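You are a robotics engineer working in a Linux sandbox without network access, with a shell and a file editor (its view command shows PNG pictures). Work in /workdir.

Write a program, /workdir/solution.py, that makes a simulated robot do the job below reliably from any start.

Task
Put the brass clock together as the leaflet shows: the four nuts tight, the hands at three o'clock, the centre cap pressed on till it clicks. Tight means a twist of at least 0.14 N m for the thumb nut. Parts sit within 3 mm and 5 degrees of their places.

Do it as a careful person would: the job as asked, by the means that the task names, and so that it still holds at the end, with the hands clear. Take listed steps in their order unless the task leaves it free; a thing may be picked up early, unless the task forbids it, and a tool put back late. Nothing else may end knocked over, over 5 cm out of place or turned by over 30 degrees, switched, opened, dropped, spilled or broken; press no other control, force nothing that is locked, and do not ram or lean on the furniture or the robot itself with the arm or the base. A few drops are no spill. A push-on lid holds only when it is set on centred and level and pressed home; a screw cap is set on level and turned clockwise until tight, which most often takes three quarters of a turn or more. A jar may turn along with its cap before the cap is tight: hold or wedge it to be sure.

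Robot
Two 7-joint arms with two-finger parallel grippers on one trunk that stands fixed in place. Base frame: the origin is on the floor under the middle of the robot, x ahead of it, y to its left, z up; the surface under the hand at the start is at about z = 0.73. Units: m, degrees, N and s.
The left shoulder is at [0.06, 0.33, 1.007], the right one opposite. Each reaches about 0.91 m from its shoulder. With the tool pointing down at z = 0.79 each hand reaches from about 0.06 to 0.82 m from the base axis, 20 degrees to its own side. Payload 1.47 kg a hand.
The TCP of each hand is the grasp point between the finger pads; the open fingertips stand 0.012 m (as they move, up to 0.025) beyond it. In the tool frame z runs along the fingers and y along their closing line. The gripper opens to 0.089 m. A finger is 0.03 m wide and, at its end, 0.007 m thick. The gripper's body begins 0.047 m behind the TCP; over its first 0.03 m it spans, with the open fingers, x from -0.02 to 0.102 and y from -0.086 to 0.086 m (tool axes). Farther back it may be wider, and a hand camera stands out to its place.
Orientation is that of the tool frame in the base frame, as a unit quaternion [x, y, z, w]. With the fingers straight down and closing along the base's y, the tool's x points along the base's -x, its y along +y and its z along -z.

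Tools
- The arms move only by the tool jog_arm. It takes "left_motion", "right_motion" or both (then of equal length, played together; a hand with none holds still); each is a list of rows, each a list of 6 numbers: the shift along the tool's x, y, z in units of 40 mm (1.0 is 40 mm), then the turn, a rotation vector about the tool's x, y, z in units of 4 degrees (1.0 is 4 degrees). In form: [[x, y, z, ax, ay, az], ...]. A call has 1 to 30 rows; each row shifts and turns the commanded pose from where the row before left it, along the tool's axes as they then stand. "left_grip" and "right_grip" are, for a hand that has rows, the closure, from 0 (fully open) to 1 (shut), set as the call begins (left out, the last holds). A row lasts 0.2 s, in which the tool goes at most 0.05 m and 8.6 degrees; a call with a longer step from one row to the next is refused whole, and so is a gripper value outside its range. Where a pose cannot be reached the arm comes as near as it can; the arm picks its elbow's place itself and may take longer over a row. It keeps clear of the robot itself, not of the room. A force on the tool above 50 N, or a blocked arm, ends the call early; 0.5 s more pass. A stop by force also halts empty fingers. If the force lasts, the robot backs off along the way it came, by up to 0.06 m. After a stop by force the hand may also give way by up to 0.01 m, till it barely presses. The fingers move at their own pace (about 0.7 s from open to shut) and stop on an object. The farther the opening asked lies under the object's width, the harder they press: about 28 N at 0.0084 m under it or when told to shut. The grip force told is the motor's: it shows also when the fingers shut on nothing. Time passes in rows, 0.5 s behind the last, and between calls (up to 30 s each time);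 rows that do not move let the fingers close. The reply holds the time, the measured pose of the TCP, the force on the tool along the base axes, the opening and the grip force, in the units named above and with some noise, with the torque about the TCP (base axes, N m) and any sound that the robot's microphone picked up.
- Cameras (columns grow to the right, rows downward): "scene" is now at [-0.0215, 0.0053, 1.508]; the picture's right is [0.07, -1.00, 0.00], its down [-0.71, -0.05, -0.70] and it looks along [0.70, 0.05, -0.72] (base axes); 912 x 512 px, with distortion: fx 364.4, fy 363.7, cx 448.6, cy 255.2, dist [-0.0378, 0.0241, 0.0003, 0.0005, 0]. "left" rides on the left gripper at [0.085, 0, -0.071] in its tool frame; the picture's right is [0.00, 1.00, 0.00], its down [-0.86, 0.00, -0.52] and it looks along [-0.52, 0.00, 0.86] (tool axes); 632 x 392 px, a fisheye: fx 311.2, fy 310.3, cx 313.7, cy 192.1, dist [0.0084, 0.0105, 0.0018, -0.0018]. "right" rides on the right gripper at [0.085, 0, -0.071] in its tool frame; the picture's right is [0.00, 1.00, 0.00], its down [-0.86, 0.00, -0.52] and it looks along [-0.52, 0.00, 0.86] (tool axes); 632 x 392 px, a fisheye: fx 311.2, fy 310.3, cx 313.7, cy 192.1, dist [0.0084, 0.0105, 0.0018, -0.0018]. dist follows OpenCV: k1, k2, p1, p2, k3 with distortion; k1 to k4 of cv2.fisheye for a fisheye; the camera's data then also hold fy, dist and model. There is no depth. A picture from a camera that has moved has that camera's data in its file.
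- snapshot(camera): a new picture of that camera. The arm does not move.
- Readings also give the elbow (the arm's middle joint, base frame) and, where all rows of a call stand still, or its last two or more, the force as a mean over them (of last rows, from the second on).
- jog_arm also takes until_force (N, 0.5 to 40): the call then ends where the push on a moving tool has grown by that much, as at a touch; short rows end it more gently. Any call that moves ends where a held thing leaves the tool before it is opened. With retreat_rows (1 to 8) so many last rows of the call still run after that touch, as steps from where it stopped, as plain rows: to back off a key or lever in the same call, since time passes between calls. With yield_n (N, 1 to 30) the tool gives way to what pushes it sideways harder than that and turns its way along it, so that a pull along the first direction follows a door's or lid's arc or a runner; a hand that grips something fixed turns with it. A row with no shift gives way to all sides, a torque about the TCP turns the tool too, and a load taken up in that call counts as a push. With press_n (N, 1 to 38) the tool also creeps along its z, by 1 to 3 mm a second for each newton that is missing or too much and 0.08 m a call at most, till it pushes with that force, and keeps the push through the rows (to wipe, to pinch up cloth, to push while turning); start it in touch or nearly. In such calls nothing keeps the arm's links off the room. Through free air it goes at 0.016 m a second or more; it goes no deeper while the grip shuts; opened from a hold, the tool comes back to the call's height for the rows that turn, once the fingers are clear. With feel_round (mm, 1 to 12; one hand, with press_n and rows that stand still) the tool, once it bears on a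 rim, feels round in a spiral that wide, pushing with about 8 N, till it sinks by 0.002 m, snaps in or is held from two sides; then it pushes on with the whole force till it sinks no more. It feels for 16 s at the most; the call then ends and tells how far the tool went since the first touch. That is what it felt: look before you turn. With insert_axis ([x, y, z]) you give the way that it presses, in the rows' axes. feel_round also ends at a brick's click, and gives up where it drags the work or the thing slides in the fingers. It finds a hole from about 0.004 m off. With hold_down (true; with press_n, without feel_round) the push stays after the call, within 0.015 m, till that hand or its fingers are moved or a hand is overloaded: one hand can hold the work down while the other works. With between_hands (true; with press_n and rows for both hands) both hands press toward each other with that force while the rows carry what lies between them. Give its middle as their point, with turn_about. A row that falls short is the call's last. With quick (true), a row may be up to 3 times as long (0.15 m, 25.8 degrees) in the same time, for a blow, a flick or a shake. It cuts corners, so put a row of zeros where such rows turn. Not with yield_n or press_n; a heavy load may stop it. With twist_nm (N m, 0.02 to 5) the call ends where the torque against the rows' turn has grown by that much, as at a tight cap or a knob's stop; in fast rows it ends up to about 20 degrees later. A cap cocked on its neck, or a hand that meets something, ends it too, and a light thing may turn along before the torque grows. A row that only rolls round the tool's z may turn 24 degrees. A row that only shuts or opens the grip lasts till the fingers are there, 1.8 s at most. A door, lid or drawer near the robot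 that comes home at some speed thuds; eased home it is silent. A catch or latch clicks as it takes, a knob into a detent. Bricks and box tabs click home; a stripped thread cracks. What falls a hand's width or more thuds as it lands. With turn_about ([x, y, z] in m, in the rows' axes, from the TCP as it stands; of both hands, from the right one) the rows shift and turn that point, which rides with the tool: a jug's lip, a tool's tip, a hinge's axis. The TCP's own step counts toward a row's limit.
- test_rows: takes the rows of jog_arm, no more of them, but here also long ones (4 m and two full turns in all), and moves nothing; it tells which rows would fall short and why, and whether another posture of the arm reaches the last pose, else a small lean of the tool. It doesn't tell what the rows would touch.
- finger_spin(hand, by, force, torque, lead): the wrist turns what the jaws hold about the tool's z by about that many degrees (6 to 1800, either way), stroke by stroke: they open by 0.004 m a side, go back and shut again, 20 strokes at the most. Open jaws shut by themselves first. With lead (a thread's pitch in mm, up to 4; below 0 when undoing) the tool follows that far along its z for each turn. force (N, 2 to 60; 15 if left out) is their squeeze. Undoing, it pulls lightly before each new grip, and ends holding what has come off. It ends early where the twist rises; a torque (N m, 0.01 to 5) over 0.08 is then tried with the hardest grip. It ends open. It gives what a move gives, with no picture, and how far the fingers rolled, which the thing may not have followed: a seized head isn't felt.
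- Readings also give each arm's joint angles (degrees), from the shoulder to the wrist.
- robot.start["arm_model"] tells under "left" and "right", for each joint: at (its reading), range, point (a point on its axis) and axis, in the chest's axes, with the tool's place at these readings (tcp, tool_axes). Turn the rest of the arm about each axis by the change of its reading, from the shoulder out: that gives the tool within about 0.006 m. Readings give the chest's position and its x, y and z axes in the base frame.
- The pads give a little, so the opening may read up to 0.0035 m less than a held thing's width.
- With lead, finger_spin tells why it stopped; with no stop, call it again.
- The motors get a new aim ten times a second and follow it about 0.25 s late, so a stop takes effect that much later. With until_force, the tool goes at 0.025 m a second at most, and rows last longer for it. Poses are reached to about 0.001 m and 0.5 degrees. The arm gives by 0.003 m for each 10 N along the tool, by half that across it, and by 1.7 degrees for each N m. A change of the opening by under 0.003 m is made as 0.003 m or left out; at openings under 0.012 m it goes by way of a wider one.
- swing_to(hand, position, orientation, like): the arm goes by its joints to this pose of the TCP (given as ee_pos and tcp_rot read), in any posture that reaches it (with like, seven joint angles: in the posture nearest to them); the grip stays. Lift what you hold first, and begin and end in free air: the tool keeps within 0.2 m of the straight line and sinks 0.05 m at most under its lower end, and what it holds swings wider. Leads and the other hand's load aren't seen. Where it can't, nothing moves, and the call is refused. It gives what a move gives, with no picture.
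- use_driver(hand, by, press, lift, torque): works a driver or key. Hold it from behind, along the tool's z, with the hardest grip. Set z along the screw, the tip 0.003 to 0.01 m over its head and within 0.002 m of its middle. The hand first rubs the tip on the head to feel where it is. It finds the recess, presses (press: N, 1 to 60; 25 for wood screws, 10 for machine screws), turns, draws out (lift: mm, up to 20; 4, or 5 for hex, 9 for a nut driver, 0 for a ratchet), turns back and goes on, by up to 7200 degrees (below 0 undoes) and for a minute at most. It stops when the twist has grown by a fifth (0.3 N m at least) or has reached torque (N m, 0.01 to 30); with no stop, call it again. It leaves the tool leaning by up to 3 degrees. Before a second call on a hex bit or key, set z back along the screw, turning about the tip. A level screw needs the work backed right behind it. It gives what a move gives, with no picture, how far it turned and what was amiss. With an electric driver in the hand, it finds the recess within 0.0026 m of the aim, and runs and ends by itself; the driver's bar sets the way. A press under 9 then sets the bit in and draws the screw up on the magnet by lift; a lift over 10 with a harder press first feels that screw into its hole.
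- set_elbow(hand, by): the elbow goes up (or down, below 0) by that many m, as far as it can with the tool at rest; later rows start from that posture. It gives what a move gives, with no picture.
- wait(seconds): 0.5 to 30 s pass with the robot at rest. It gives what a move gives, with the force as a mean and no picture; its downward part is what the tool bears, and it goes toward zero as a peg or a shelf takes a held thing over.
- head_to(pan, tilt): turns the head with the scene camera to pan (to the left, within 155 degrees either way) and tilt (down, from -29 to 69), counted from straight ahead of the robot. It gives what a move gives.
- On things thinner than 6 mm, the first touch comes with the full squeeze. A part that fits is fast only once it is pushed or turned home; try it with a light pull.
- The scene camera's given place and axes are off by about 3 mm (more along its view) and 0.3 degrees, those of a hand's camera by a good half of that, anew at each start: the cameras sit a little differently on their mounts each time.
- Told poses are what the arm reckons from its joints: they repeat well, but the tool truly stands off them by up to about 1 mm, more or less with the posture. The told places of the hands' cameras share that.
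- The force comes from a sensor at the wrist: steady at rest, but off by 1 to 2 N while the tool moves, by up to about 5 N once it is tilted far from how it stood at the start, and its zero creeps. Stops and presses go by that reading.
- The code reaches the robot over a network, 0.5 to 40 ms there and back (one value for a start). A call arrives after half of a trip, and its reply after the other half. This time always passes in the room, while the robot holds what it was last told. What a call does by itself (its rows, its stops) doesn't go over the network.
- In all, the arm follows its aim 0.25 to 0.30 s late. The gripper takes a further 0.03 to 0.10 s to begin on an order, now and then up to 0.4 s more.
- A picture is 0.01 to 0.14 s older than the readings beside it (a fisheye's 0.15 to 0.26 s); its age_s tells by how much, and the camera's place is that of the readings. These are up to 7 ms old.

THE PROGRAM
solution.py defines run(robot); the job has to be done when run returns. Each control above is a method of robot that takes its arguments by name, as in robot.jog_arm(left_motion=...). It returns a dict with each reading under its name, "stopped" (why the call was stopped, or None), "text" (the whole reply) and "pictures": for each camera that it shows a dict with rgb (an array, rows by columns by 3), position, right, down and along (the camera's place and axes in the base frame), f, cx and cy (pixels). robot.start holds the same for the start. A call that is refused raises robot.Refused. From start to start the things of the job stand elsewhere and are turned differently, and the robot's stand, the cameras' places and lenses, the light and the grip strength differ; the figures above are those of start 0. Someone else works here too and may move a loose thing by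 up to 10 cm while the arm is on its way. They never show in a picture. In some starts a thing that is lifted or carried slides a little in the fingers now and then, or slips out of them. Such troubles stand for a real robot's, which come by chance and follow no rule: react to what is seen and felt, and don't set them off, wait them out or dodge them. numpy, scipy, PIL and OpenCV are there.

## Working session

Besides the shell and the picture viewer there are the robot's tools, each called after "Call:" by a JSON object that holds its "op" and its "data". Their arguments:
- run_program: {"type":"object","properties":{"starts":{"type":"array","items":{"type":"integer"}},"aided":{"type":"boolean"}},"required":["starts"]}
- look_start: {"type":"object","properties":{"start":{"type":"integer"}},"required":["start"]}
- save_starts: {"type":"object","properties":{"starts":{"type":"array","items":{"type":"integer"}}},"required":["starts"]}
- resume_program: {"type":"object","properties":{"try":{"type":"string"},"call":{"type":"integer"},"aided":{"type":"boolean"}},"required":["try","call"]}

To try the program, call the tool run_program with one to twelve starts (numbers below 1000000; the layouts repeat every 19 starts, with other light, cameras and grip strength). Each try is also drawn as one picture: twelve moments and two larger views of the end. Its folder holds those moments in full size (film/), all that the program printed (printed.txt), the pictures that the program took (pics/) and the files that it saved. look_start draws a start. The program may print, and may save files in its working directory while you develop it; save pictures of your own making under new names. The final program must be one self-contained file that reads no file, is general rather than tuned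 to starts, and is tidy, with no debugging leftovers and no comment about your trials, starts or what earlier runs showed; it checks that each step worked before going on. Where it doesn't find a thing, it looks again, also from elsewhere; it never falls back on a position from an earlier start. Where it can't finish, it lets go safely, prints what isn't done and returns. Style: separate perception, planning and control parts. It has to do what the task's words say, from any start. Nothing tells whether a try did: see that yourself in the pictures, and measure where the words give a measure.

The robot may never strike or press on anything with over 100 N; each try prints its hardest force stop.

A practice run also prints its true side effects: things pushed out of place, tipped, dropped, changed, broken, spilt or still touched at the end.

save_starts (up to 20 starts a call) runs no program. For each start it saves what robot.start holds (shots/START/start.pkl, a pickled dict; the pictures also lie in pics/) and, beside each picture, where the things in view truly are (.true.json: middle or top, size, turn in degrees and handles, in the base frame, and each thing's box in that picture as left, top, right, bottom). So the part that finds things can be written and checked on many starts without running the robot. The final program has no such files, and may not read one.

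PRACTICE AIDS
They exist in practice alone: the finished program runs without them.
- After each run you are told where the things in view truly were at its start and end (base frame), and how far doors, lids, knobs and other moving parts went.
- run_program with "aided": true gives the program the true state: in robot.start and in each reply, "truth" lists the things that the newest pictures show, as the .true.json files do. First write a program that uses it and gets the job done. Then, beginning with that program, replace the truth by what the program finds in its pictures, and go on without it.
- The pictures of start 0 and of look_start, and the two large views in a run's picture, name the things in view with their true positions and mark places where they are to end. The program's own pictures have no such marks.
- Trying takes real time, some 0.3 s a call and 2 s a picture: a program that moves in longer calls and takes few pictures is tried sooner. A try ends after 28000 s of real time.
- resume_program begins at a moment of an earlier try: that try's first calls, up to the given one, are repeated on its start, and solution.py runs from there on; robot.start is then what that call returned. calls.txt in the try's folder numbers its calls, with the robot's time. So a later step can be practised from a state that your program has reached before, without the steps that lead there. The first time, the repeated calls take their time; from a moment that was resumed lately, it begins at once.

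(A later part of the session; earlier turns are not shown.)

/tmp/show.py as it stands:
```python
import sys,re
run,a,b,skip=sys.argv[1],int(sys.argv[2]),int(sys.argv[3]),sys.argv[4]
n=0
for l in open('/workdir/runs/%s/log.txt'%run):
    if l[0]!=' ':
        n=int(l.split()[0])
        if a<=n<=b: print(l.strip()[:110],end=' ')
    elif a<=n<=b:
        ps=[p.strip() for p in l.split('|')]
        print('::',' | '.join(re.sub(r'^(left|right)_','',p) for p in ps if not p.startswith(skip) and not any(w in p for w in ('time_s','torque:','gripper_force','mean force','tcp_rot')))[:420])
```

```bash
cd /workdir; ls dev/src runs | head -60; wc -l dev/src/*.py; python /tmp/show.py 021_start13 544 556 left
```

```text
dev/src:
a_geometry.py
b_shapes.py
c_kit.py
d_perception.py
e_planning.py
f_control.py
g_job.py

runs:
002_start3
003_start9
004_start3
005_start3
006_start0
007_start9
008_start0
009_start0
010_start0
011_start0
012_start0
013_start0
013_start3
013_start9
014_start0
015_start0
016_start0
017_start0
018_start0
019_start1
019_start10
019_start11
019_start12
019_start2
019_start3
019_start4
019_start5
019_start6
019_start7
019_start8
019_start9
020_start10
020_start11
020_start9
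021_start0
021_start13
021_start14
  141 dev/src/a_geometry.py
  170 dev/src/b_shapes.py
  231 dev/src/c_kit.py
  383 dev/src/d_perception.py
  200 dev/src/e_planning.py
  255 dev/src/f_control.py
  497 dev/src/g_job.py
 1877 total
544 jog_arm {'right_motion': 4} :: ee_pos: [0.5524, -0.0584, 0.8415] | force: [-0.7, 1.6, 2.5] | grip_width: 0.0283 | joint angles: [25.7, 25.3, 3.8, 104.9, -3.1, 49.4, -0.6]
545 jog_arm {'right_motion': 4} :: ee_pos: [0.5526, -0.0588, 0.8778] | force: [-1.0, 1.7, 2.6] | grip_width: 0.0283 | joint angles: [25.5, 22.3, 4.0, 103.0, -2.8, 54.3, -0.9]
546 wait {'seconds': 0.5} :: ee_pos: [0.5525, -0.0588, 0.8777] | force: [-0.8, 1.8, 2.5] | grip_width: 0.0283 | joint angles: [25.5, 22.3, 4.0, 102.9, -2.8, 54.3, -0.9]
547 snapshot {'camera': 'right'} :: taken
548 jog_arm {'right_motion': 14, 'right_grip': 0.45556805399325084} :: ee_pos: [0.7743, -0.3243, 0.8781] | force: [-0.6, 1.5, 2.8] | grip_width: 0.0484 | joint angles: [0.5, 72.3, -0.5, 17.5, 0.5, 90.0, -34.2] | right hand out of reach, approached as far as the arm can: row 13 (row 13: the arm is stretched; short by 0.016 m and 0.0 degrees)
549 wait {'seconds': 0.5} :: ee_pos: [0.7743, -0.3241, 0.8781] | force: [-0.6, 1.5, 2.8] | grip_width: 0.0484 | joint angles: [0.5, 72.3, -0.5, 17.6, 0.5, 90.0, -34.2]
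550 wait {'seconds': 0.5} :: ee_pos: [0.7743, -0.3242, 0.8781] | force: [-0.7, 1.6, 2.7] | grip_width: 0.0484 | joint angles: [0.5, 72.3, -0.5, 17.5, 0.5, 90.0, -34.2]
551 jog_arm {'right_motion': 2, 'right_grip': 0.45556805399325084} :: ee_pos: [0.7744, -0.3253, 0.8777] | force: [-0.5, 1.6, 2.9] | grip_width: 0.0484 | joint angles: [0.4, 73.2, -0.5, 16.0, 0.5, 90.5, -34.3] | right hand out of reach, approached as far as the arm can: row 1 (row 1: the arm is stretched; short by 0.009 m and 0.0 degrees)
552 wait {'seconds': 0.5} :: ee_pos: [0.7743, -0.3252, 0.8774] | force: [-0.7, 1.6, 2.5] | grip_width: 0.0484 | joint angles: [0.4, 73.2, -0.5, 16.0, 0.5, 90.5, -34.3]
553 wait {'seconds': 0.5} :: ee_pos: [0.7743, -0.3252, 0.8774] | force: [-0.5, 1.6, 2.5] | grip_width: 0.0484 | joint angles: [0.4, 73.2, -0.5, 16.0, 0.5, 90.5, -34.3]
554 jog_arm {'right_motion': 2, 'right_grip': 0.45556805399325084} :: ee_pos: [0.7752, -0.3263, 0.8767] | force: [-0.7, 1.7, 2.6] | grip_width: 0.0484 | joint angles: [0.4, 70.4, -0.5, 21.3, 0.5, 88.1, -34.3] | right hand out of reach, approached as far as the arm can: row 1 (row 1: the arm is stretched; short by 0.009 m and 0.0 degrees)
555 wait {'seconds': 0.5} :: ee_pos: [0.7754, -0.3262, 0.8771] | force: [-0.6, 1.7, 2.5] | grip_width: 0.0484 | joint angles: [0.4, 70.4, -0.5, 21.1, 0.5, 88.1, -34.3]
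556 wait {'seconds': 0.5} :: ee_pos: [0.7754, -0.3262, 0.8771] | force: [-0.7, 1.6, 2.6] | grip_width: 0.0484 | joint angles: [0.4, 70.4, -0.5, 21.1, 0.5, 88.1, -34.3]
```

```bash
cd /workdir; cat dev/src/a_geometry.py dev/src/c_kit.py dev/src/e_planning.py
```

```text
"""Assembles the brass skeleton clock.

Lengths are in mm and angles in degrees, save where the robot is spoken to.
A pose is a 4 x 4 matrix.  The file has these parts: geometry, models of the
kit and the gripper, perception, planning, control, and the job itself.
"""
import re
from dataclasses import dataclass, field, replace
from functools import partial
from itertools import islice

import cv2
import numpy as np
from scipy import fft
from scipy.optimize import least_squares
from scipy.spatial import cKDTree
from scipy.spatial.transform import Rotation


# =============================================================================
# Geometry
# =============================================================================

UP = np.array([0.0, 0.0, 1.0])


def frame(axes, origin):
    pose = np.eye(4)
    pose[:3, :3], pose[:3, 3] = axes, origin
    return pose


def turn(vector):
    """The rotation matrix of a rotation vector in degrees."""
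    return Rotation.from_rotvec(np.radians(vector)).as_matrix()


def turn_vector(axes):
    return np.degrees(Rotation.from_matrix(axes[:3, :3]).as_rotvec())


def upright(x, y, z, yaw=0.0):
    return frame(turn([0, 0, yaw]), [x, y, z])


def shifted(pose, by):
    return frame(pose[:3, :3], pose[:3, 3] + by)


def at_height(pose, z):
    return shifted(pose, UP * (z - pose[2, 3]))


def nudged(pose, step, about):
    """The pose after a shift and turn (six numbers) in the frame `about`."""
    return about @ frame(turn(step[3:]), step[:3]) @ inverse(about) @ pose


def squared_up(pose):
    """The pose without the skew that rounding leaves in its axes."""
    return frame(Rotation.from_matrix(pose[:3, :3]).as_matrix(), pose[:3, 3])


def inverse(pose):
    return frame(pose[:3, :3].T, -pose[:3, :3].T @ pose[:3, 3])


def apply(pose, points):
    return np.asarray(points, float) @ pose[:3, :3].T + pose[:3, 3]


def yaw_of(pose):
    return float(np.degrees(np.arctan2(pose[1, 0] - pose[0, 1], pose[0, 0] + pose[1, 1])))


def tilt_of(pose):
    return float(np.degrees(np.arccos(np.clip(pose[2, 2], -1, 1))))


def heading(angle):
    return np.array([np.cos(np.radians(angle)), np.sin(np.radians(angle)), 0.0])


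def bearing(vector):
    return float(np.degrees(np.arctan2(vector[1], vector[0])))


def wrap(angle):
    return (angle + 180.0) % 360.0 - 180.0


def norm(vectors):
    return np.linalg.norm(vectors, axis=-1)


def gap(a, b):
    """The level distance between two poses."""
    return float(norm(a[:2, 3] - b[:2, 3]))


# Flat figures, as functions that give the signed distance from their outline.

def disc(x, y, radius):
    return lambda p: np.hypot(p[..., 0] - x, p[..., 1] - y) - radius


def ring(inner, outer):
    return lambda p: np.abs(np.hypot(p[..., 0], p[..., 1]) - (inner + outer) / 2) - (outer - inner) / 2


def oblong(x, y, half_x, half_y, corner=0.0):
    def distance(p):
        q = np.abs(p[..., :2] - [x, y]) - [half_x - corner, half_y - corner]
        return norm(np.maximum(q, 0)) + np.minimum(q.max(-1), 0) - corner
    return distance


def bar(start, end, width):
    start, span = np.array(start, float), np.subtract(end, start)

    def distance(p):
        q = p[..., :2] - start
        return norm(q - np.clip(q @ span / (span @ span), 0, 1)[..., None] * span) - width / 2
    return distance


def kite(x, back, front, half_width):
    def distance(p):
        return np.max([(side * (p[..., 0] - x) * half_width + (np.abs(p[..., 1]) - half_width) * length)
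                       / np.hypot(length, half_width) for side, length in ((-1, back), (1, front))], axis=0)
    return distance


def union(*figures):
    return lambda p: np.min([figure(p) for figure in figures], axis=0)


def cut(figure, *holes):
    return lambda p: np.maximum(figure(p), -union(*holes)(p))


# =============================================================================
# The kit.  The clock's frame: on the back plate's face at the centre pin,
# x toward twelve o'clock.  A part's frame: under its middle.
# =============================================================================

TABLE_Z = 730.0
TRAY_HEIGHT, BACK_HEIGHT, STAND_HEIGHT = 14.0, 16.0, 18.0

BARREL_PIN, MEDIUM_PIN, ESCAPE_PIN, ANCHOR_PIN = (-30.9, 17.55), (12.4, -29.9), (33.6, -9.6), (42.9, 22.0)
WHEEL_PINS = (BARREL_PIN, MEDIUM_PIN, ESCAPE_PIN, ANCHOR_PIN)
STUDS = ((62.0, 58.0), (62.0, -58.0), (-62.0, 58.0), (-62.0, -58.0))
DIAL_FEET = ((44.6, 4.0), (-15.2, 41.6), (-15.2, -41.4))
PIN_TIP, STUD_TIP, CENTRE_SHOULDER, CENTRE_TIP = 48.0, 56.0, 82.0, 90.0
THREAD_LENGTH, THREAD_PITCH = 6.4, 1.0

BACK_PLATE = Shape(
    Slab(union(oblong(0, 0, 75, 70, 10), disc(72.5, 0, 17)), 95, -6, 0, "top", 4.0),
    *(round_mark(radius, 0, *pin, kind=GOLD_LINE)
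      for radius, pin in ((29.7, BARREL_PIN), (26.7, (0, 0)), (23.8, MEDIUM_PIN), (17.2, ESCAPE_PIN))),
    Rod(2.75, 0, CENTRE_SHOULDER, show="sides"), Rod(1.4, CENTRE_SHOULDER, CENTRE_TIP),
    *(Rod(2.05, 0, PIN_TIP - 3, *pin, show="sides") for pin in WHEEL_PINS),
    *(solid for stud in STUDS for solid in (Rod(2.65, 0, 47, *stud, show="sides"), Rod(2.9, 47, 53, *stud, show=""),
                                            Rod(2.1, 53, STUD_TIP, *stud, show="top"))))


def arbor(bore, *solids, bare_from):
    """A wheel on its steel tube."""
    return Shape(Rod(4.55, 0, bare_from, show=""), Rod(4.55, bare_from, 44.9), round_mark(bore, 44.9), *solids)


def numerals(z):
    """The dial's hour ticks and the strokes of its numerals."""
    letters = {"I": [(0, 0)], "V": [(-2, 0), (2, 0)], "X": [(-2, 2), (2, -2)]}
    lines = []
    for hour, word in enumerate("XII I II III IIII V VI VII VIII IX X XI".split()):
        widths = np.array([2.45 if letter == "I" else 4.5 for letter in word])
        middles = np.cumsum(widths) - widths / 2 - widths.sum() / 2
        strokes = [stroke([50.2, 0, z], [52.6, 0, z], 2)]
        strokes += [stroke([48.1, -middle - top, z], [38.6, -middle - foot, z], 4)
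                    for letter, middle in zip(word, middles) for top, foot in letters[letter]]
        lines.append(Edges.joined(strokes).placed(upright(0, 0, 0, -30 * hour)))
    return Drawing(Edges.joined(lines))


def clock_hand(blade, length):
    return Shape(Rod(6.65, 0, 7.5, show="top"), round_mark(3.2, 7.5), Slab(blade, length + 3, 0.4, 1.8, spacing=1.5))


BARREL = arbor(2.3, Rod(29.3, 3.8, 6.5, show="outline"), Rod(24.25, 6.5, 18.8, show="top"), bare_from=18.8)
LARGE_WHEEL = arbor(3.1, Slab(ring(21.5, 26.4), 30, 23, 24.8), Rod(7, 22, 25, show=""), bare_from=25)
MEDIUM_WHEEL = arbor(2.3, Slab(ring(18.55, 23.4), 30, 28.8, 31), Rod(7, 28.5, 31.4, show=""), bare_from=31.4)
ESCAPE_WHEEL = arbor(2.3, Slab(ring(11.8, 17.15), 22, 8.8, 12), Rod(6, 28, 33, show=""), bare_from=33)
ANCHOR = arbor(2.3, Slab(union(disc(0, 0, 6.2), disc(-12, 0, 5.75),
                               *(bar((3.2, 0), (11, 14.45 * side), 4.3) for side in (-1, 1)),
                               *(bar((11, 14.45 * side), (21.6, 19.4 * side), 4.3) for side in (-1, 1))),
                         30, 9.2, 12.2, spacing=1.5), bare_from=12.2)
HOUR_WHEEL = Shape(Rod(15.3, 3.7, 5.4, show="outline"), Rod(6.05, 0, 15.7), round_mark(3.15, 15.7))
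PILLAR = Shape(Rod(7.85, 0, 4, show="outline"), Rod(5, 4, 42.5, show=""), Rod(7.1, 18, 28, show="sides"),
               Rod(8, 42.5, 45.9, show="top"), round_mark(3.1, 45.9))
NUT = Shape(Rod(6, 0, 3, show=""), Rod(10.25, 3, 12.7, show="top foot"), round_mark(3.1, 12.7))
HOUR_HAND = clock_hand(union(bar((0, 0), (25, 0), 2.5), kite(27.2, 5, 9.8, 4.8)), 38)
MINUTE_HAND = clock_hand(bar((0, 0), (48.4, 0), 2.1), 50)
CAP = Shape(Rod(6.9, 0, 11, show="top foot sides"))
CAP_HEIGHT = 13.0

FRONT_PLATE = Shape(
    Slab(cut(union(ring(38.7, 49.9), disc(0, 0, 11.05), disc(76, 0, 11.9), bar((45, 0), (76, 0), 9.5),
                   *(union(disc(x, y, 10.9), bar((0, 0), (x, y), 11.05), bar((0, 0), (x / 2, y / 2), 11.9))
                     for x, y in STUDS),
                   *(disc(*pin, 8.6) for pin in WHEEL_PINS), disc(26, -24, 10)),
             disc(0, 0, 3.4), *(disc(*stud, 3.2) for stud in STUDS), *(disc(*pin, 2.65) for pin in WHEEL_PINS),
             *(disc(*foot, 2.2) for foot in DIAL_FEET)),
         95, 0.3, 3),
    Rod(6.3, 3, 8, -16, -15, show=""))
DIAL = Shape(Slab(ring(34.8, 54.3), 60, 15.9, 17.5), numerals(17.5), *(Rod(2.5, 0, 15.9, *foot, show="") for foot in DIAL_FEET))

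WHEEL_SLOTS = ((-48.5, 87), (-48.5, 0.3), (44, 90), (44, -5), (44, -90), (-48.5, -79.5))
PILLAR_SLOTS = tuple((28, 112.5 - 45 * i) for i in range(4))
NUT_SLOTS = tuple((-30, 112.5 - 45 * i) for i in range(4))
HAND_SLOTS = ((-6.5, -71), (-6.5, -112))


def tray(half_x, half_y, pegs):
    return Shape(Slab(oblong(0, 0, half_x, half_y), half_y + 5, -TRAY_HEIGHT, 0, "top", 5.0),
                 *(Rod(2, 0, 11, *peg, show="") for peg in pegs))


WHEEL_TRAY = tray(85, 125, WHEEL_SLOTS)
FITTINGS_TRAY = tray(55, 135, PILLAR_SLOTS + HAND_SLOTS)
STAND = Shape(Slab(oblong(0, 0, 55, 60), 65, -STAND_HEIGHT, -8, "", 5.0))


@dataclass
class Grip:
    """Where the jaws may take a part, in its frame."""
    width: float
    height: float                 # of the middle of the band that is held
    depth: float                  # of the fingers' lowest corner under that
    spots: tuple = tuple((0.0, 0.0, yaw) for yaw in range(-180, 180, 15))
    leans: tuple = (0, 6, 12, 18, 24, 30)
    deeper: tuple = ()            # more depth for the first of the leans

    def fits(self, opening):
        """Whether jaws that stand this wide can be holding the part."""
        return 0.7 * self.width < opening < self.width + 3


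@dataclass(eq=False)
class Thing:
    """Something on the bench.  It rides on its carrier: a tray, the clock, an arm, or None for the table."""
    name: str
    shape: Shape
    carrier: object = None
    place: np.ndarray = None      # its pose in the carrier's frame
    keyed: bool = False           # whether its turn about the upright matters
    grip: Grip = None
    seat: np.ndarray = None       # its pose in the finished clock
    gates: tuple = ()             # heights over the seat at which it meets a pin's end or a hole
    handle: Grip = None           # where it is led, to turn it on its pin
    base: float = 0.0             # the height of its frame when it stands on the table
    core: float = 0.0             # how far round its middle it hides the table
    origin: tuple = None          # the carrier and place that it was last taken from
    clarity: float = 0.0          # the support with which it was then seen in the jaws
    misses: list = field(default_factory=list)      # where it has since been sought in vain

    @property
    def pose(self):
        return self.place if self.carrier is None else self.carrier.pose @ self.place

    def put(self, pose, carrier=None):
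        self.carrier, self.place = carrier, squared_up(pose if carrier is None else inverse(carrier.pose) @ pose)


class Bench:
    """What is known of the things on the table."""

    def __init__(self):
        def loose(name, shape, base=0.0, **more):
            return Thing(name, shape, None, upright(0, 0, TABLE_Z + base), base=base, **more)

        def wheel(name, shape, slot, pin, band, gates=(PIN_TIP,)):
            return Thing(name, shape, self.wheel_tray, upright(*slot, 0), False, Grip(9, *band), upright(*pin, 0), gates)

        def hand(name, shape, slot, height, yaw, blade):
            return Thing(name, shape, self.fittings_tray, upright(*slot, 0), True, Grip(14, 5, 3.2, ((0, 0, 0), (0, 0, 180))),
                         upright(0, 0, height, yaw), on_centre(height), Grip(blade, 1.1, 1.6, ((33, 0, 0), (33, 0, 180)), (0,)))

        def on_centre(height):
            return CENTRE_TIP - height, CENTRE_SHOULDER - height

        self.wheel_tray = loose("wheel tray", WHEEL_TRAY, TRAY_HEIGHT, keyed=True, core=70)
        self.fittings_tray = loose("fittings tray", FITTINGS_TRAY, TRAY_HEIGHT, keyed=True, core=45)
        self.trays = [self.wheel_tray, self.fittings_tray]
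        self.stand = loose("stand", STAND, STAND_HEIGHT, keyed=True)
        self.clock = loose("back plate", BACK_PLATE, BACK_HEIGHT, keyed=True, grip=Grip(5, 70, 12), core=42)
        self.anchor = Thing("anchor", ANCHOR, self.wheel_tray, upright(*WHEEL_SLOTS[0], 0, -90), True, Grip(9, 35, 10),
                            upright(*ANCHOR_PIN, 0, bearing(np.subtract(ESCAPE_PIN, ANCHOR_PIN))), (PIN_TIP,),
                            Grip(9, 40, 5, leans=(0, 12)))
        self.wheels = [self.anchor,
                       wheel("escape wheel", ESCAPE_WHEEL, WHEEL_SLOTS[1], ESCAPE_PIN, (40, 5)),
                       wheel("barrel", BARREL, WHEEL_SLOTS[2], BARREL_PIN, (34, 11)),
                       wheel("large wheel", LARGE_WHEEL, WHEEL_SLOTS[3], (0, 0), (36, 8.5), on_centre(0)),
                       wheel("medium wheel", MEDIUM_WHEEL, WHEEL_SLOTS[4], MEDIUM_PIN, (39.5, 6))]
        self.pillars = [Thing(f"pillar {i + 1}", PILLAR, self.fittings_tray, upright(*PILLAR_SLOTS[i], 0), False,
                              Grip(15.4, 38, 14), upright(*stud, 0), (STUD_TIP, 49)) for i, stud in enumerate(STUDS)]
        spoke = bearing(STUDS[0])
        self.front = Thing("front plate", FRONT_PLATE, None, self.stand.pose, True,
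                           Grip(11.6, 1.5, 4.5, ((*16.8 * heading(spoke)[:2], spoke),), (25, 29, 33)),
                           upright(0, 0, 46), (*on_centre(46), STUD_TIP - 46, 6, PIN_TIP - 46))
        self.nuts = [Thing(f"nut {i + 1}", NUT, self.fittings_tray, upright(*NUT_SLOTS[i], 0), False, Grip(22, 8.3, 4),
                           upright(*stud, 49), (THREAD_LENGTH + 2, THREAD_LENGTH)) for i, stud in enumerate(STUDS)]
        rim = tuple((*43.2 * heading(at)[:2], at + side) for at in range(0, 360, 15) for side in (-90, 90))
        self.dial = loose("dial", DIAL, keyed=True, grip=Grip(21.4, 16.7, 4.5, rim, (0, 6, 12, 24, 30, 36), (0, 2.5, 5.2)),
                          seat=upright(0, 0, 44.5), gates=(4.5,))
        self.hour_wheel = Thing("hour wheel", HOUR_WHEEL, self.wheel_tray, upright(*WHEEL_SLOTS[5], 0), False,
                                Grip(12, 11.5, 4.8), upright(0, 0, 49), on_centre(49))
        self.hands = [hand("hour hand", HOUR_HAND, HAND_SLOTS[0], 65, -90, 9.7),
                      hand("minute hand", MINUTE_HAND, HAND_SLOTS[1], 73, 0, 2.1)]
        self.cap = loose("cap", CAP, grip=Grip(14, 6.5, 4), seat=upright(0, 0, 81), gates=on_centre(81)[:1])
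        self.parts = [*self.wheels, *self.pillars, self.front, *self.nuts, self.dial, self.hour_wheel,
                      *self.hands, self.cap]
        self.things = [*self.trays, self.clock, self.stand, *self.parts]
        self.table = None

    def seat_of(self, part):
        return self.clock.pose @ part.seat

    def riders(self, carrier):
        return [thing for thing in self.things if thing.carrier is carrier]

    def fitted(self, but=()):
        """(shape, pose) of the parts on the clock."""
        return [(part.shape, part.pose) for part in self.riders(self.clock) if part not in but]

    def surroundings(self, thing):
        """(shape, pose) of the things that may hide a piece of this one."""
        return self.near(thing.pose[:3, 3], thing.shape.radius + 40, but=[thing, thing.carrier, self.stand])

    def near(self, point, radius, but=()):
        """(shape, pose) of the things that come within the radius of the point, seen from above."""
        return [(thing.shape, thing.pose) for thing in self.things
                if thing not in but and norm(thing.pose[:2, 3] - point[:2]) < radius + thing.shape.radius]


# -----------------------------------------------------------------------------
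# The gripper, in the tool's frame
# -----------------------------------------------------------------------------

FULL_OPENING = 88.9
PAD_WIDTH = 30.0


def fingertip(opening):
    """How far the fingertips stand beyond the TCP."""
    return float(np.interp(opening, [0, 10, 16, 22, 31, 44.5, 65, 89], [24.5, 25.4, 25.4, 25.2, 24.9, 23.9, 20.3, 12.5]))


def gripper_boxes(opening):
    """Boxes, as rows of lowest and highest corner, that hold the gripper."""
    inner, tip = opening / 2, fingertip(opening)
    finger = [[[-15, inner, tip - 40], [15, inner + 7, tip]],
              [[-8, inner + 7, tip - 40], [8, inner + 13, tip - 9]],
              [[-14, inner + 3, tip - 54], [14, inner + 20, tip - 38]],
              [[-14, min(inner + 4, 22), -47], [14, inner + 20, tip - 54]],
              [[-8, inner + 20, tip - 62], [8, inner + 34, tip - 46]],
              [[-8, inner + 20, -78], [8, min(inner + 54, 87), tip - 55]]]
    mirrored = [[[x0, -y1, z0], [x1, -y0, z1]] for (x0, y0, z0), (x1, y1, z1) in finger]
    body = [[[-22, -54, -75], [26, 54, -46]], [[-58, -54, -200], [36, 54, -72]], [[60, -25, -120], [103, 25, -56]]]
    return np.array(finger + mirrored + body, float)


# =============================================================================
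# Planning
# =============================================================================

SHOULDERS = {"left": np.array([60.0, 330.0, 1007.0]), "right": np.array([60.0, -330.0, 1007.0])}
SAFE_Z = TABLE_Z + BACK_HEIGHT + CENTRE_TIP + 16      # nothing on the bench stands this high
JAW_ROOM = 7.0                                        # by this much the jaws open wider than a part
CAMERA_AT = np.array([85.0, 0.0, -70.5])


def tool_axes(yaw, lean=0.0):
    """Fingers down, the camera's side toward `yaw`, the fingertips leaning that way."""
    return turn([0, 0, yaw]) @ turn([0, -lean, 0]) @ np.diag([1.0, -1.0, -1.0])


def spare_reach(side, tool):
    """How much farther the arm could stretch with the tool at this pose."""
    axis = tool[:3, 2]
    flange = tool[:3, 3] - 247 * axis - SHOULDERS[side]
    along = flange @ axis
    return 640 - float(np.hypot(along, norm(flange - along * axis) - 76))


def upright_reach(side, point):
    """The spare reach of that arm with an upright tool over the point."""
    return spare_reach(side, frame(tool_axes(0), [*point[:2], SAFE_Z + 35]))


def best_placed(point):
    """The arm that reaches the point most easily."""
    return max(SHOULDERS, key=lambda side: upright_reach(side, point))


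def wrist_roll(side, tool):
    return wrap(bearing(tool[:3, 0]) - bearing(tool[:3, 3] - SHOULDERS[side]))


def grasp_pose(grip, spot, lean):
    """The tool's pose in the part's frame, with the pads' section through the held band centred on the spot."""
    x, y, yaw = spot
    axes, depth = tool_axes(yaw, lean), grip.depth + dict(zip(grip.leans, grip.deeper)).get(lean, 0.0)
    slope = np.tan(np.radians(lean))
    ahead = min(depth / max(slope, 1e-6), PAD_WIDTH * np.hypot(1, slope) - depth * slope)
    corner = np.array([x, y, grip.height - depth]) - heading(yaw) * (ahead - depth * slope) / 2
    return frame(axes, corner + axes[:, 0] * PAD_WIDTH / 2 - axes[:, 2] * fingertip(grip.width))


def travel_height(tool, load=None):
    """The TCP's height at which the fingers and a held (shape, pose on the tool) pass over everything."""
    points = np.array([[x, 0, fingertip(16)] for x in (-PAD_WIDTH / 2, PAD_WIDTH / 2)])
    if load is not None:
        points = np.r_[points, apply(load[1], load[0].cloud)]
    return SAFE_Z - float((points @ tool[2, :3]).min())


def viewing_pose(axes, point, height, off_fingers=17.0):
    """The tool pose at that height whose camera sees the point that many degrees off the fingers' direction."""
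    ray = axes @ [-np.sin(np.radians(off_fingers)), 0, np.cos(np.radians(off_fingers))]
    camera = axes @ CAMERA_AT
    return frame(axes, point - ray * (point[2] - height - camera[2]) / ray[2] - camera)


def crowding(tool, opening, surroundings):
    """A cost for how near the gripper comes to things on its way down to the pose; infinite if it would touch."""
    boxes, cost = gripper_boxes(opening), 0.0
    lowest = apply(tool, [[-PAD_WIDTH / 2, 0, fingertip(opening)]])[0, 2]
    for shape, pose in surroundings:
        cloud = apply(pose, shape.cloud)
        cloud = cloud[(cloud[:, 2] > lowest - 8) & (norm(cloud[:, :2] - tool[:2, 3]) < 60 + cloud[:, 2] - lowest)]
        if len(cloud):
            swept = np.concatenate([cloud - rise * UP for rise in (0, 12, 24, 40)])
            local = apply(inverse(tool), swept[swept[:, 2] > lowest - 8])[:, None]
            nearest = norm(np.maximum(np.maximum(boxes[:, 0] - local, local - boxes[:, 1]), 0)).min()
            cost += np.inf if nearest < 0.8 else max(0.0, 8 - nearest) ** 2 / 8
    return cost


def stance_cost(side, tool, opening, surroundings, load=None):
    """The cost of bringing that arm's tool down to the pose."""
    raised = at_height(tool, max(tool[2, 3], travel_height(tool, load)))
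    reach, roll = min(spare_reach(side, tool), spare_reach(side, raised)), abs(wrist_roll(side, tool))
    if reach < 0 or roll > 140:
        return np.inf
    return max(0.0, 20 - reach) / 10 + roll / 30 + crowding(tool, opening, surroundings)


def plan_stance(tools, opening, surroundings):
    """The easiest (side, tool pose) among the poses, or None."""
    stances = [(side, tool) for side in SHOULDERS for tool in tools]
    costs = [stance_cost(side, tool, opening, surroundings) for side, tool in stances]
    return stances[np.argmin(costs)] if np.isfinite(min(costs)) else None


@dataclass
class Transfer:
    """How to carry a part: the arm, the tool's pose in the part's frame, and the part's pose at the end."""
    side: str
    grasp: np.ndarray
    goal: np.ndarray


def plan_transfer(bench, part, goal, leans=None):
    """The cheapest way to carry the part to the goal, or None.  A round part may arrive at any turn."""
    def costs(side, pose, grasps):
        surroundings = bench.near(pose[:3, 3], 130, but=[part])
        return np.array([stance_cost(side, pose @ grasp, part.grip.width + JAW_ROOM, surroundings,
                                     (part.shape, inverse(grasp))) for grasp in grasps])

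    best, best_cost = None, np.inf
    for lean in leans or part.grip.leans:
        grasps = [grasp_pose(part.grip, spot, lean) for spot in part.grip.spots]
        for side in SHOULDERS:
            if 0.6 * lean >= best_cost:
                break
            taking = costs(side, part.pose, grasps)
            setting = costs(side, goal, grasps) if np.isfinite(taking).any() else taking
            first, last = (np.argmin(taking + setting),) * 2 if part.keyed else (taking.argmin(), setting.argmin())
            cost = 0.6 * lean + taking[first] + setting[last]
            if cost < best_cost:
                best, best_cost = Transfer(side, grasps[first], goal @ grasps[last] @ inverse(grasps[first])), cost
    return best


def tool_for(part, goal):
    """The tool's pose that brings the held part to the goal.  A round part keeps its present turn."""
    return (goal if part.keyed else upright(*goal[:3, 3], yaw_of(part.pose))) @ inverse(part.place)


def descent(start, end, slow_at, fast=4.5):
    """Heights from start down to end, a millimetre apart near the given ones."""
    heights = [start]
    while heights[-1] > end + 0.05:
        room = min(heights[-1] - z - 2.5 if heights[-1] > z - 2.5 else np.inf for z in slow_at + [end])
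        heights.append(max(end, heights[-1] - np.clip(room, 1.0, fast)))
    return heights[1:]


def footprint(thing):
    """Points that outline the thing from above."""
    return apply(thing.pose, thing.shape.cloud)[:, :2]


def clock_clearance(poses, obstacles):
    """The least distance from the back plate's outline, at any of the poses, to the obstacle points."""
    outline = BACK_PLATE.solids[0].figure
    return min(outline((obstacles - pose[:2, 3]) @ pose[:2, :2]).min() for pose in poses)


def between(start, end, step=8.0):
    """Upright poses along the straight way from one to the other."""
    swing = wrap(yaw_of(end) - yaw_of(start))
    shares = np.linspace(0, 1, int(max(gap(start, end), 1.7 * abs(swing)) / step) + 2)
    return [upright(*(start[:3, 3] + share * (end - start)[:3, 3]), yaw_of(start) + share * swing) for share in shares]


def reach_shortage(clock):
    """How far the arms are from reaching every part of a clock there with an upright tool and room to spare."""
    studs = apply(clock, np.pad(STUDS, ((0, 0), (0, 1))))
    spares = [upright_reach(best_placed(stud), stud) for stud in studs]
    spares += [upright_reach(side, clock[:3, 3]) for side in SHOULDERS] + [upright_reach("right", studs[1])]
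    return sum(max(0.0, 25 - value) + 10 * max(0.0, -value) for value in spares)


def plan_work_spot(bench):
    """Poses that lead the back plate to where the arms can work on it best."""
    start = bench.clock.pose
    obstacles = np.concatenate([footprint(thing) for thing in bench.things
                                if thing.carrier is None and thing not in (bench.clock, bench.cap)])
    obstacles = obstacles[norm(obstacles - (start[:2, 3] - [90, 0])) < 330]
    rim = BACK_PLATE.solids[0].rim
    squeeze = min(6.0, clock_clearance([start], obstacles) - 1)
    spots = []
    for x in np.arange(560, 760, 8.0):
        for y in np.arange(-100, 200, 8.0):
            for yaw in (-20, -10, 0, 10, 20):
                spot = upright(x, y, start[2, 3], yaw)
                room = min(clock_clearance([spot], obstacles), bench.table.from_edge(apply(spot, rim)).min() + 5)
                if room > 8:
                    spots.append((reach_shortage(spot) + 2 * max(0.0, 20 - room) + abs(yaw) / 2 + gap(spot, start) / 20, spot))
    spots.sort(key=lambda entry: entry[0])
    for _, spot in spots[:150]:
        middle = between(start, spot)[len(between(start, spot)) // 2]
        for way in [[spot]] + [[shifted(middle, [0, aside, 0]), spot] for aside in (15, -15, 30, -30, 50, -50)]:
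            poses = [pose for a, b in zip([start] + way, way) for pose in between(a, b)]
            if clock_clearance(poses, obstacles) > squeeze:
                return way
    return []


def plan_parking(bench, part, avoid, sides):
    """Bare spots on the table for the part, the best first: clear of the points to avoid, and in reach of one of those arms."""
    points = np.stack(np.meshgrid(np.arange(500, 800, 10.0), np.arange(-550, 600, 10.0), [TABLE_Z]), -1).reshape(-1, 3)
    taken = cKDTree(np.concatenate([avoid] + [footprint(thing) for thing in bench.things if thing is not part]))
    room = np.min([bench.table.room(points), bench.table.from_edge(points) - 12, taken.query(points[:, :2])[0]], axis=0)
    room -= part.shape.radius
    for index in np.argsort(norm(points - part.pose[:3, 3]) + 20 * np.maximum(0, 30 - room)):
        if room[index] > 12 and max(upright_reach(side, points[index]) for side in sides) > 5:
            yield upright(*points[index], yaw_of(part.pose))
```

```bash
cd /workdir; cat dev/src/f_control.py
```

```text
# =============================================================================
# Control
# =============================================================================

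GIVE = 0.7                        # mm for each N by which a pressing tool stays behind its aim


class Setback(Exception):
    """A step went wrong in a way that a fresh try may mend."""


class Missing(Setback):
    """A thing is not where it was thought to be."""

    def __init__(self, thing):
        super().__init__(f"the {thing.name} is not where it was")
        self.thing = thing


class Arm:
    """One arm.

    `pose` is where the tool is; rows are counted from `aim`, where it is held to be.
    `wound` is how far the wrist's last joint is turned clockwise.
    """
    USUAL_JOINTS = [0, 0, 0, 100, 0, 45, 0]

    def __init__(self, robot, side):
        self.robot, self.side, self.clicks = robot, side, 0
        self.note(robot.start)
        self.aim, self.commanded_axes = self.read.copy(), self.read[:3, :3]
        self.mounts = [inverse(self.read) @ told_pose(robot.start["pictures"][side])]
        self.fix, self.calibrated = np.eye(4), False

    def note(self, reply):
        self.reply = reply
        self.read = frame(Rotation.from_quat(reply[self.side + "_tcp_rot"]).as_matrix(),
                          1000 * np.array(reply[self.side + "_ee_pos"]))
        self.opening = 1000 * reply[self.side + "_grip_width"]
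        self.wound = reply[self.side + "_joint angles"][-1] * (1 if self.side == "right" else -1)
        self.force = np.array(reply[self.side + "_force"])
        self.clicks += bool(re.search(r"heard:.*(snap|click)", reply["text"]))

    @property
    def pose(self):
        return frame(self.aim[:3, :3], self.read[:3, 3])

    @property
    def wrist_roll(self):
        """The tool's roll from the arm's plane, counted past half a turn where the wrist is wound that far."""
        return wrap(wrist_roll(self.side, self.aim) + self.wound) - self.wound

    @property
    def mount(self):
        samples = np.array(self.mounts)
        return frame(Rotation.from_matrix(samples[:, :3, :3]).mean().as_matrix(), samples[:, :3, 3].mean(0))

    def trust_reading(self, tolerance=0.8):
        """Takes the measured pose as the aim, after a move that did not end where it was sent."""
        if norm(turn_vector(self.read[:3, :3] @ self.aim[:3, :3].T)) >= tolerance:
            self.aim, self.commanded_axes = self.read.copy(), self.read[:3, :3]
        self.aim = self.pose

    def follow(self, poses, opening=None, **options):
        """Plays one row for each pose.  Gives the reason if the call was stopped."""
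        rows, aim, axes = [], self.aim, self.commanded_axes
        for pose in poses:
            change = pose[:3, :3] @ aim[:3, :3].T
            rows.append([*axes.T @ (pose - aim)[:3, 3] / 40, *axes.T @ turn_vector(change) / 4])
            aim, axes = pose, Rotation.from_matrix(change @ axes).as_matrix()
        options[self.side + "_motion"] = np.round(rows, 6).tolist()
        if opening is not None:
            options[self.side + "_grip"] = float(np.clip(1 - opening / FULL_OPENING, 0, 1))
        self.note(self.robot.jog_arm(**options))
        self.aim, self.commanded_axes, stopped = aim, axes, self.reply["stopped"] or ""
        if stopped or norm((self.read - self.aim)[:3, 3]) > 5:
            self.trust_reading(0.0 if "now the measured one" in stopped else 0.8)
        if "left the tool" in stopped:
            raise Setback(f"what the {self.side} hand held has slipped out")
        return stopped

    def move(self, target, opening=None, pace=30.0):
        """Goes straight to the target through free air, easing in and out; `pace` is the mean step a row."""
        start, shoulder = self.aim, SHOULDERS[self.side]
        sweep = (wrist_roll(self.side, target) - self.wrist_roll
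                 + wrap(bearing(target[:3, 3] - shoulder) - bearing(start[:3, 3] - shoulder)))
        tilt = turn_vector(turn(-sweep * UP) @ target[:3, :3] @ start[:3, :3].T)
        count = int(max(norm((target - start)[:3, 3]) / pace, (abs(sweep) + norm(tilt)) / 5.3)) + 2
        shares = np.arange(1, count + 1) / count
        poses = [frame(turn(share * sweep * UP) @ turn(share * tilt) @ start[:3, :3],
                       start[:3, 3] + share * (target - start)[:3, 3]) for share in shares ** 2 * (3 - 2 * shares)]
        for first in range(0, count, 30):
            if self.follow(poses[first:first + 30], opening):
                raise Setback(f"the {self.side} arm was stopped: {self.reply['stopped']}")
            if norm((self.pose - poses[:first + 30][-1])[:3, 3]) > 8:
                raise Setback(f"the {self.side} arm fell short of its target")

    def swing(self, target):
        """Goes to the target by the joints, into the arm's usual posture."""
        self.note(self.robot.swing_to(hand=self.side, position=(target[:3, 3] / 1000).tolist(), like=self.USUAL_JOINTS,
                                      orientation=Rotation.from_matrix(target[:3, :3]).as_quat().tolist()))
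        self.aim, self.commanded_axes = target, target[:3, :3]
        self.trust_reading()

    def home_in(self, target, drop):
        """Comes down on the target from `drop` over it in short steps, taking out the arm's error at each."""
        for gain, share in ((0.8, 1.0), (0.7, 0.5), (0.5, 0.0)):
            self.move(shifted(target, share * drop * UP), pace=6.0)
            self.learn_bias(gain)

    def learn_bias(self, gain):
        self.aim = shifted(self.aim, gain * (self.pose - self.aim)[:3, 3])

    def roll(self, angle, **options):
        """Turns the tool clockwise about its own axis.  Gives the reason if it was stopped."""
        start, count = self.aim, int(abs(angle) / 23) + 1
        stopped = self.follow([start @ upright(0, 0, 0, angle * step / count) for step in range(1, count + 1)], **options)
        if "press_n" in options:
            self.aim = at_height(self.aim, self.read[2, 3])
        return stopped

    def press(self, rows, **options):
        """Presses downward for so many still rows; the aim is then where the tool would go if nothing held it."""
        self.follow([self.aim] * rows, **options)
        self.aim = at_height(self.aim, self.read[2, 3] - GIVE * max(0.0, self.force[2]))

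    def push(self, force):
        """Presses with that force for a moment, and comes back."""
        start = self.aim
        self.press(14, press_n=force)
        note("    push", force, (self.read - start)[:3, 3], self.force, self.reply["stopped"])  #dev
        self.move(start, pace=6.0)

    def feel_round(self, radius):
        """Feels round under a light push for the way in, sinks as far as it goes, and eases off."""
        self.press(2, press_n=6.0, feel_round=radius, insert_axis=(self.commanded_axes.T @ -UP).tolist())
        self.aim = at_height(self.pose, self.aim[2, 3])
        self.follow([self.pose])

    def held_fast(self):
        """Tells by a light pull whether what the jaws hold is fast."""
        start, push = self.aim, max(0.0, self.force[2])
        fast = self.follow([shifted(start, z * UP) for z in np.arange(1, 6 + GIVE * push)], until_force=push + 2.5)
        self.aim = at_height(start, self.read[2, 3])
        return bool(fast) and self.read[2, 3] < start[2, 3] + 2.5

    def spin_home(self, angle, torque, lead):
        """Turns a nut on, stroke by stroke.  Gives the reason if that ended early."""
        self.note(self.robot.finger_spin(hand=self.side, by=angle, torque=torque, lead=lead))
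        self.trust_reading(0.0)
        return self.reply["stopped"] or ""

    def feel_down(self, heights, force=3.0):
        """Sinks through the heights, one a row, till something pushes back.  Tells whether it did."""
        line = self.aim
        for first in range(0, len(heights), 30):
            if self.follow([at_height(line, z) for z in heights[first:first + 30]], until_force=force):
                self.aim = at_height(line, self.read[2, 3])
                return True
        return False

    def set_jaws(self, opening):
        self.follow([self.aim], opening)

    def rest(self, seconds=0.5):
        self.note(self.robot.wait(seconds=seconds))

    def look(self):
        """A picture by the hand's camera, once the arm is still."""
        self.rest()
        picture = self.robot.snapshot(camera=self.side)["pictures"][self.side]
        if not self.calibrated:
            self.mounts.append(inverse(self.read) @ told_pose(picture))
        tool = told_pose(picture) @ inverse(self.mount)
        self.read = frame(tool[:3, :3], (tool + self.read)[:3, 3] / 2)
        self.aim = frame(tool[:3, :3], self.aim[:3, 3])
        view = View(picture, self.read, self.mount, self.fix, self.opening)
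        dev_view(self, picture, view)  #dev
        return view


class Rig:
    """Both arms, and how they get about over the bench."""
    RESTING = {"left": frame(tool_axes(0), [500, 360, 960]), "right": frame(tool_axes(0), [500, -360, 960])}

    def __init__(self, robot, bench):
        self.bench, self.arms = bench, {side: Arm(robot, side) for side in SHOULDERS}

    def held_by(self, arm):
        return next(iter(self.bench.riders(arm)), None)

    def load_of(self, arm):
        part = self.held_by(arm)
        return part and (part.shape, part.place)

    def arm_over(self, thing):
        """The arm that is over the thing, or None."""
        return next((arm for arm in self.arms.values() if gap(arm.pose, thing.pose) < 60), None)

    def clicks(self):
        return sum(arm.clicks for arm in self.arms.values())

    def get_ready(self):
        for arm in self.arms.values():
            arm.swing(self.RESTING[arm.side])

    def rise(self, arm):
        height = travel_height(arm.aim, self.load_of(arm))
        if arm.aim[2, 3] < height - 2:
            arm.move(at_height(arm.aim, height), pace=15.0)

    def withdraw(self, arm):
        resting = self.RESTING[arm.side]
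        if norm((arm.aim - resting)[:3, 3]) > 10:
            self.rise(arm)
            arm.move(resting)
            arm.swing(resting)

    def travel(self, arm, target, opening=None):
        """Brings the arm over everything to the target, with the other arm out of its way."""
        for other in self.arms.values():
            if other is not arm:
                self.withdraw(other)
        self.rise(arm)
        if self.held_by(arm):
            arm.move(target, pace=20.0)
        else:
            arm.move(target, opening)

    def look(self, arm):
        view = arm.look()
        view.load = self.load_of(arm)
        return view

    def look_at(self, arm, axes, point, opening=None, off_fingers=17.0):
        """A view of the point from just over everything, by a tool with those axes."""
        height = travel_height(frame(axes, 0), self.load_of(arm))
        self.travel(arm, viewing_pose(axes, point, height, off_fingers), opening)
        return self.look(arm)

    def look_ahead(self, arm, spot):
        """A wide view of the table ahead of the spot."""
        tool = frame(tool_axes(0, 42), spot)
        self.travel(arm, at_height(tool, max(spot[2], travel_height(tool, self.load_of(arm)))), FULL_OPENING)
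        return self.look(arm)

    def reach_down(self, arm, tool, opening, top):
        """Brings the open jaws down to the tool pose, round a thing whose top is at that height."""
        arm.move(at_height(tool, arm.aim[2, 3]), opening)
        clear = max(top, tool[2, 3] - 20) + travel_height(tool) - SAFE_Z + 3
        arm.home_in(at_height(tool, clear), min(10.0, arm.aim[2, 3] - clear))
        if arm.feel_down(descent(clear, tool[2, 3], [tool[2, 3]], 2.5)) and arm.pose[2, 3] > tool[2, 3] + 1.5:
            raise Setback("the fingers met something on their way down")
```

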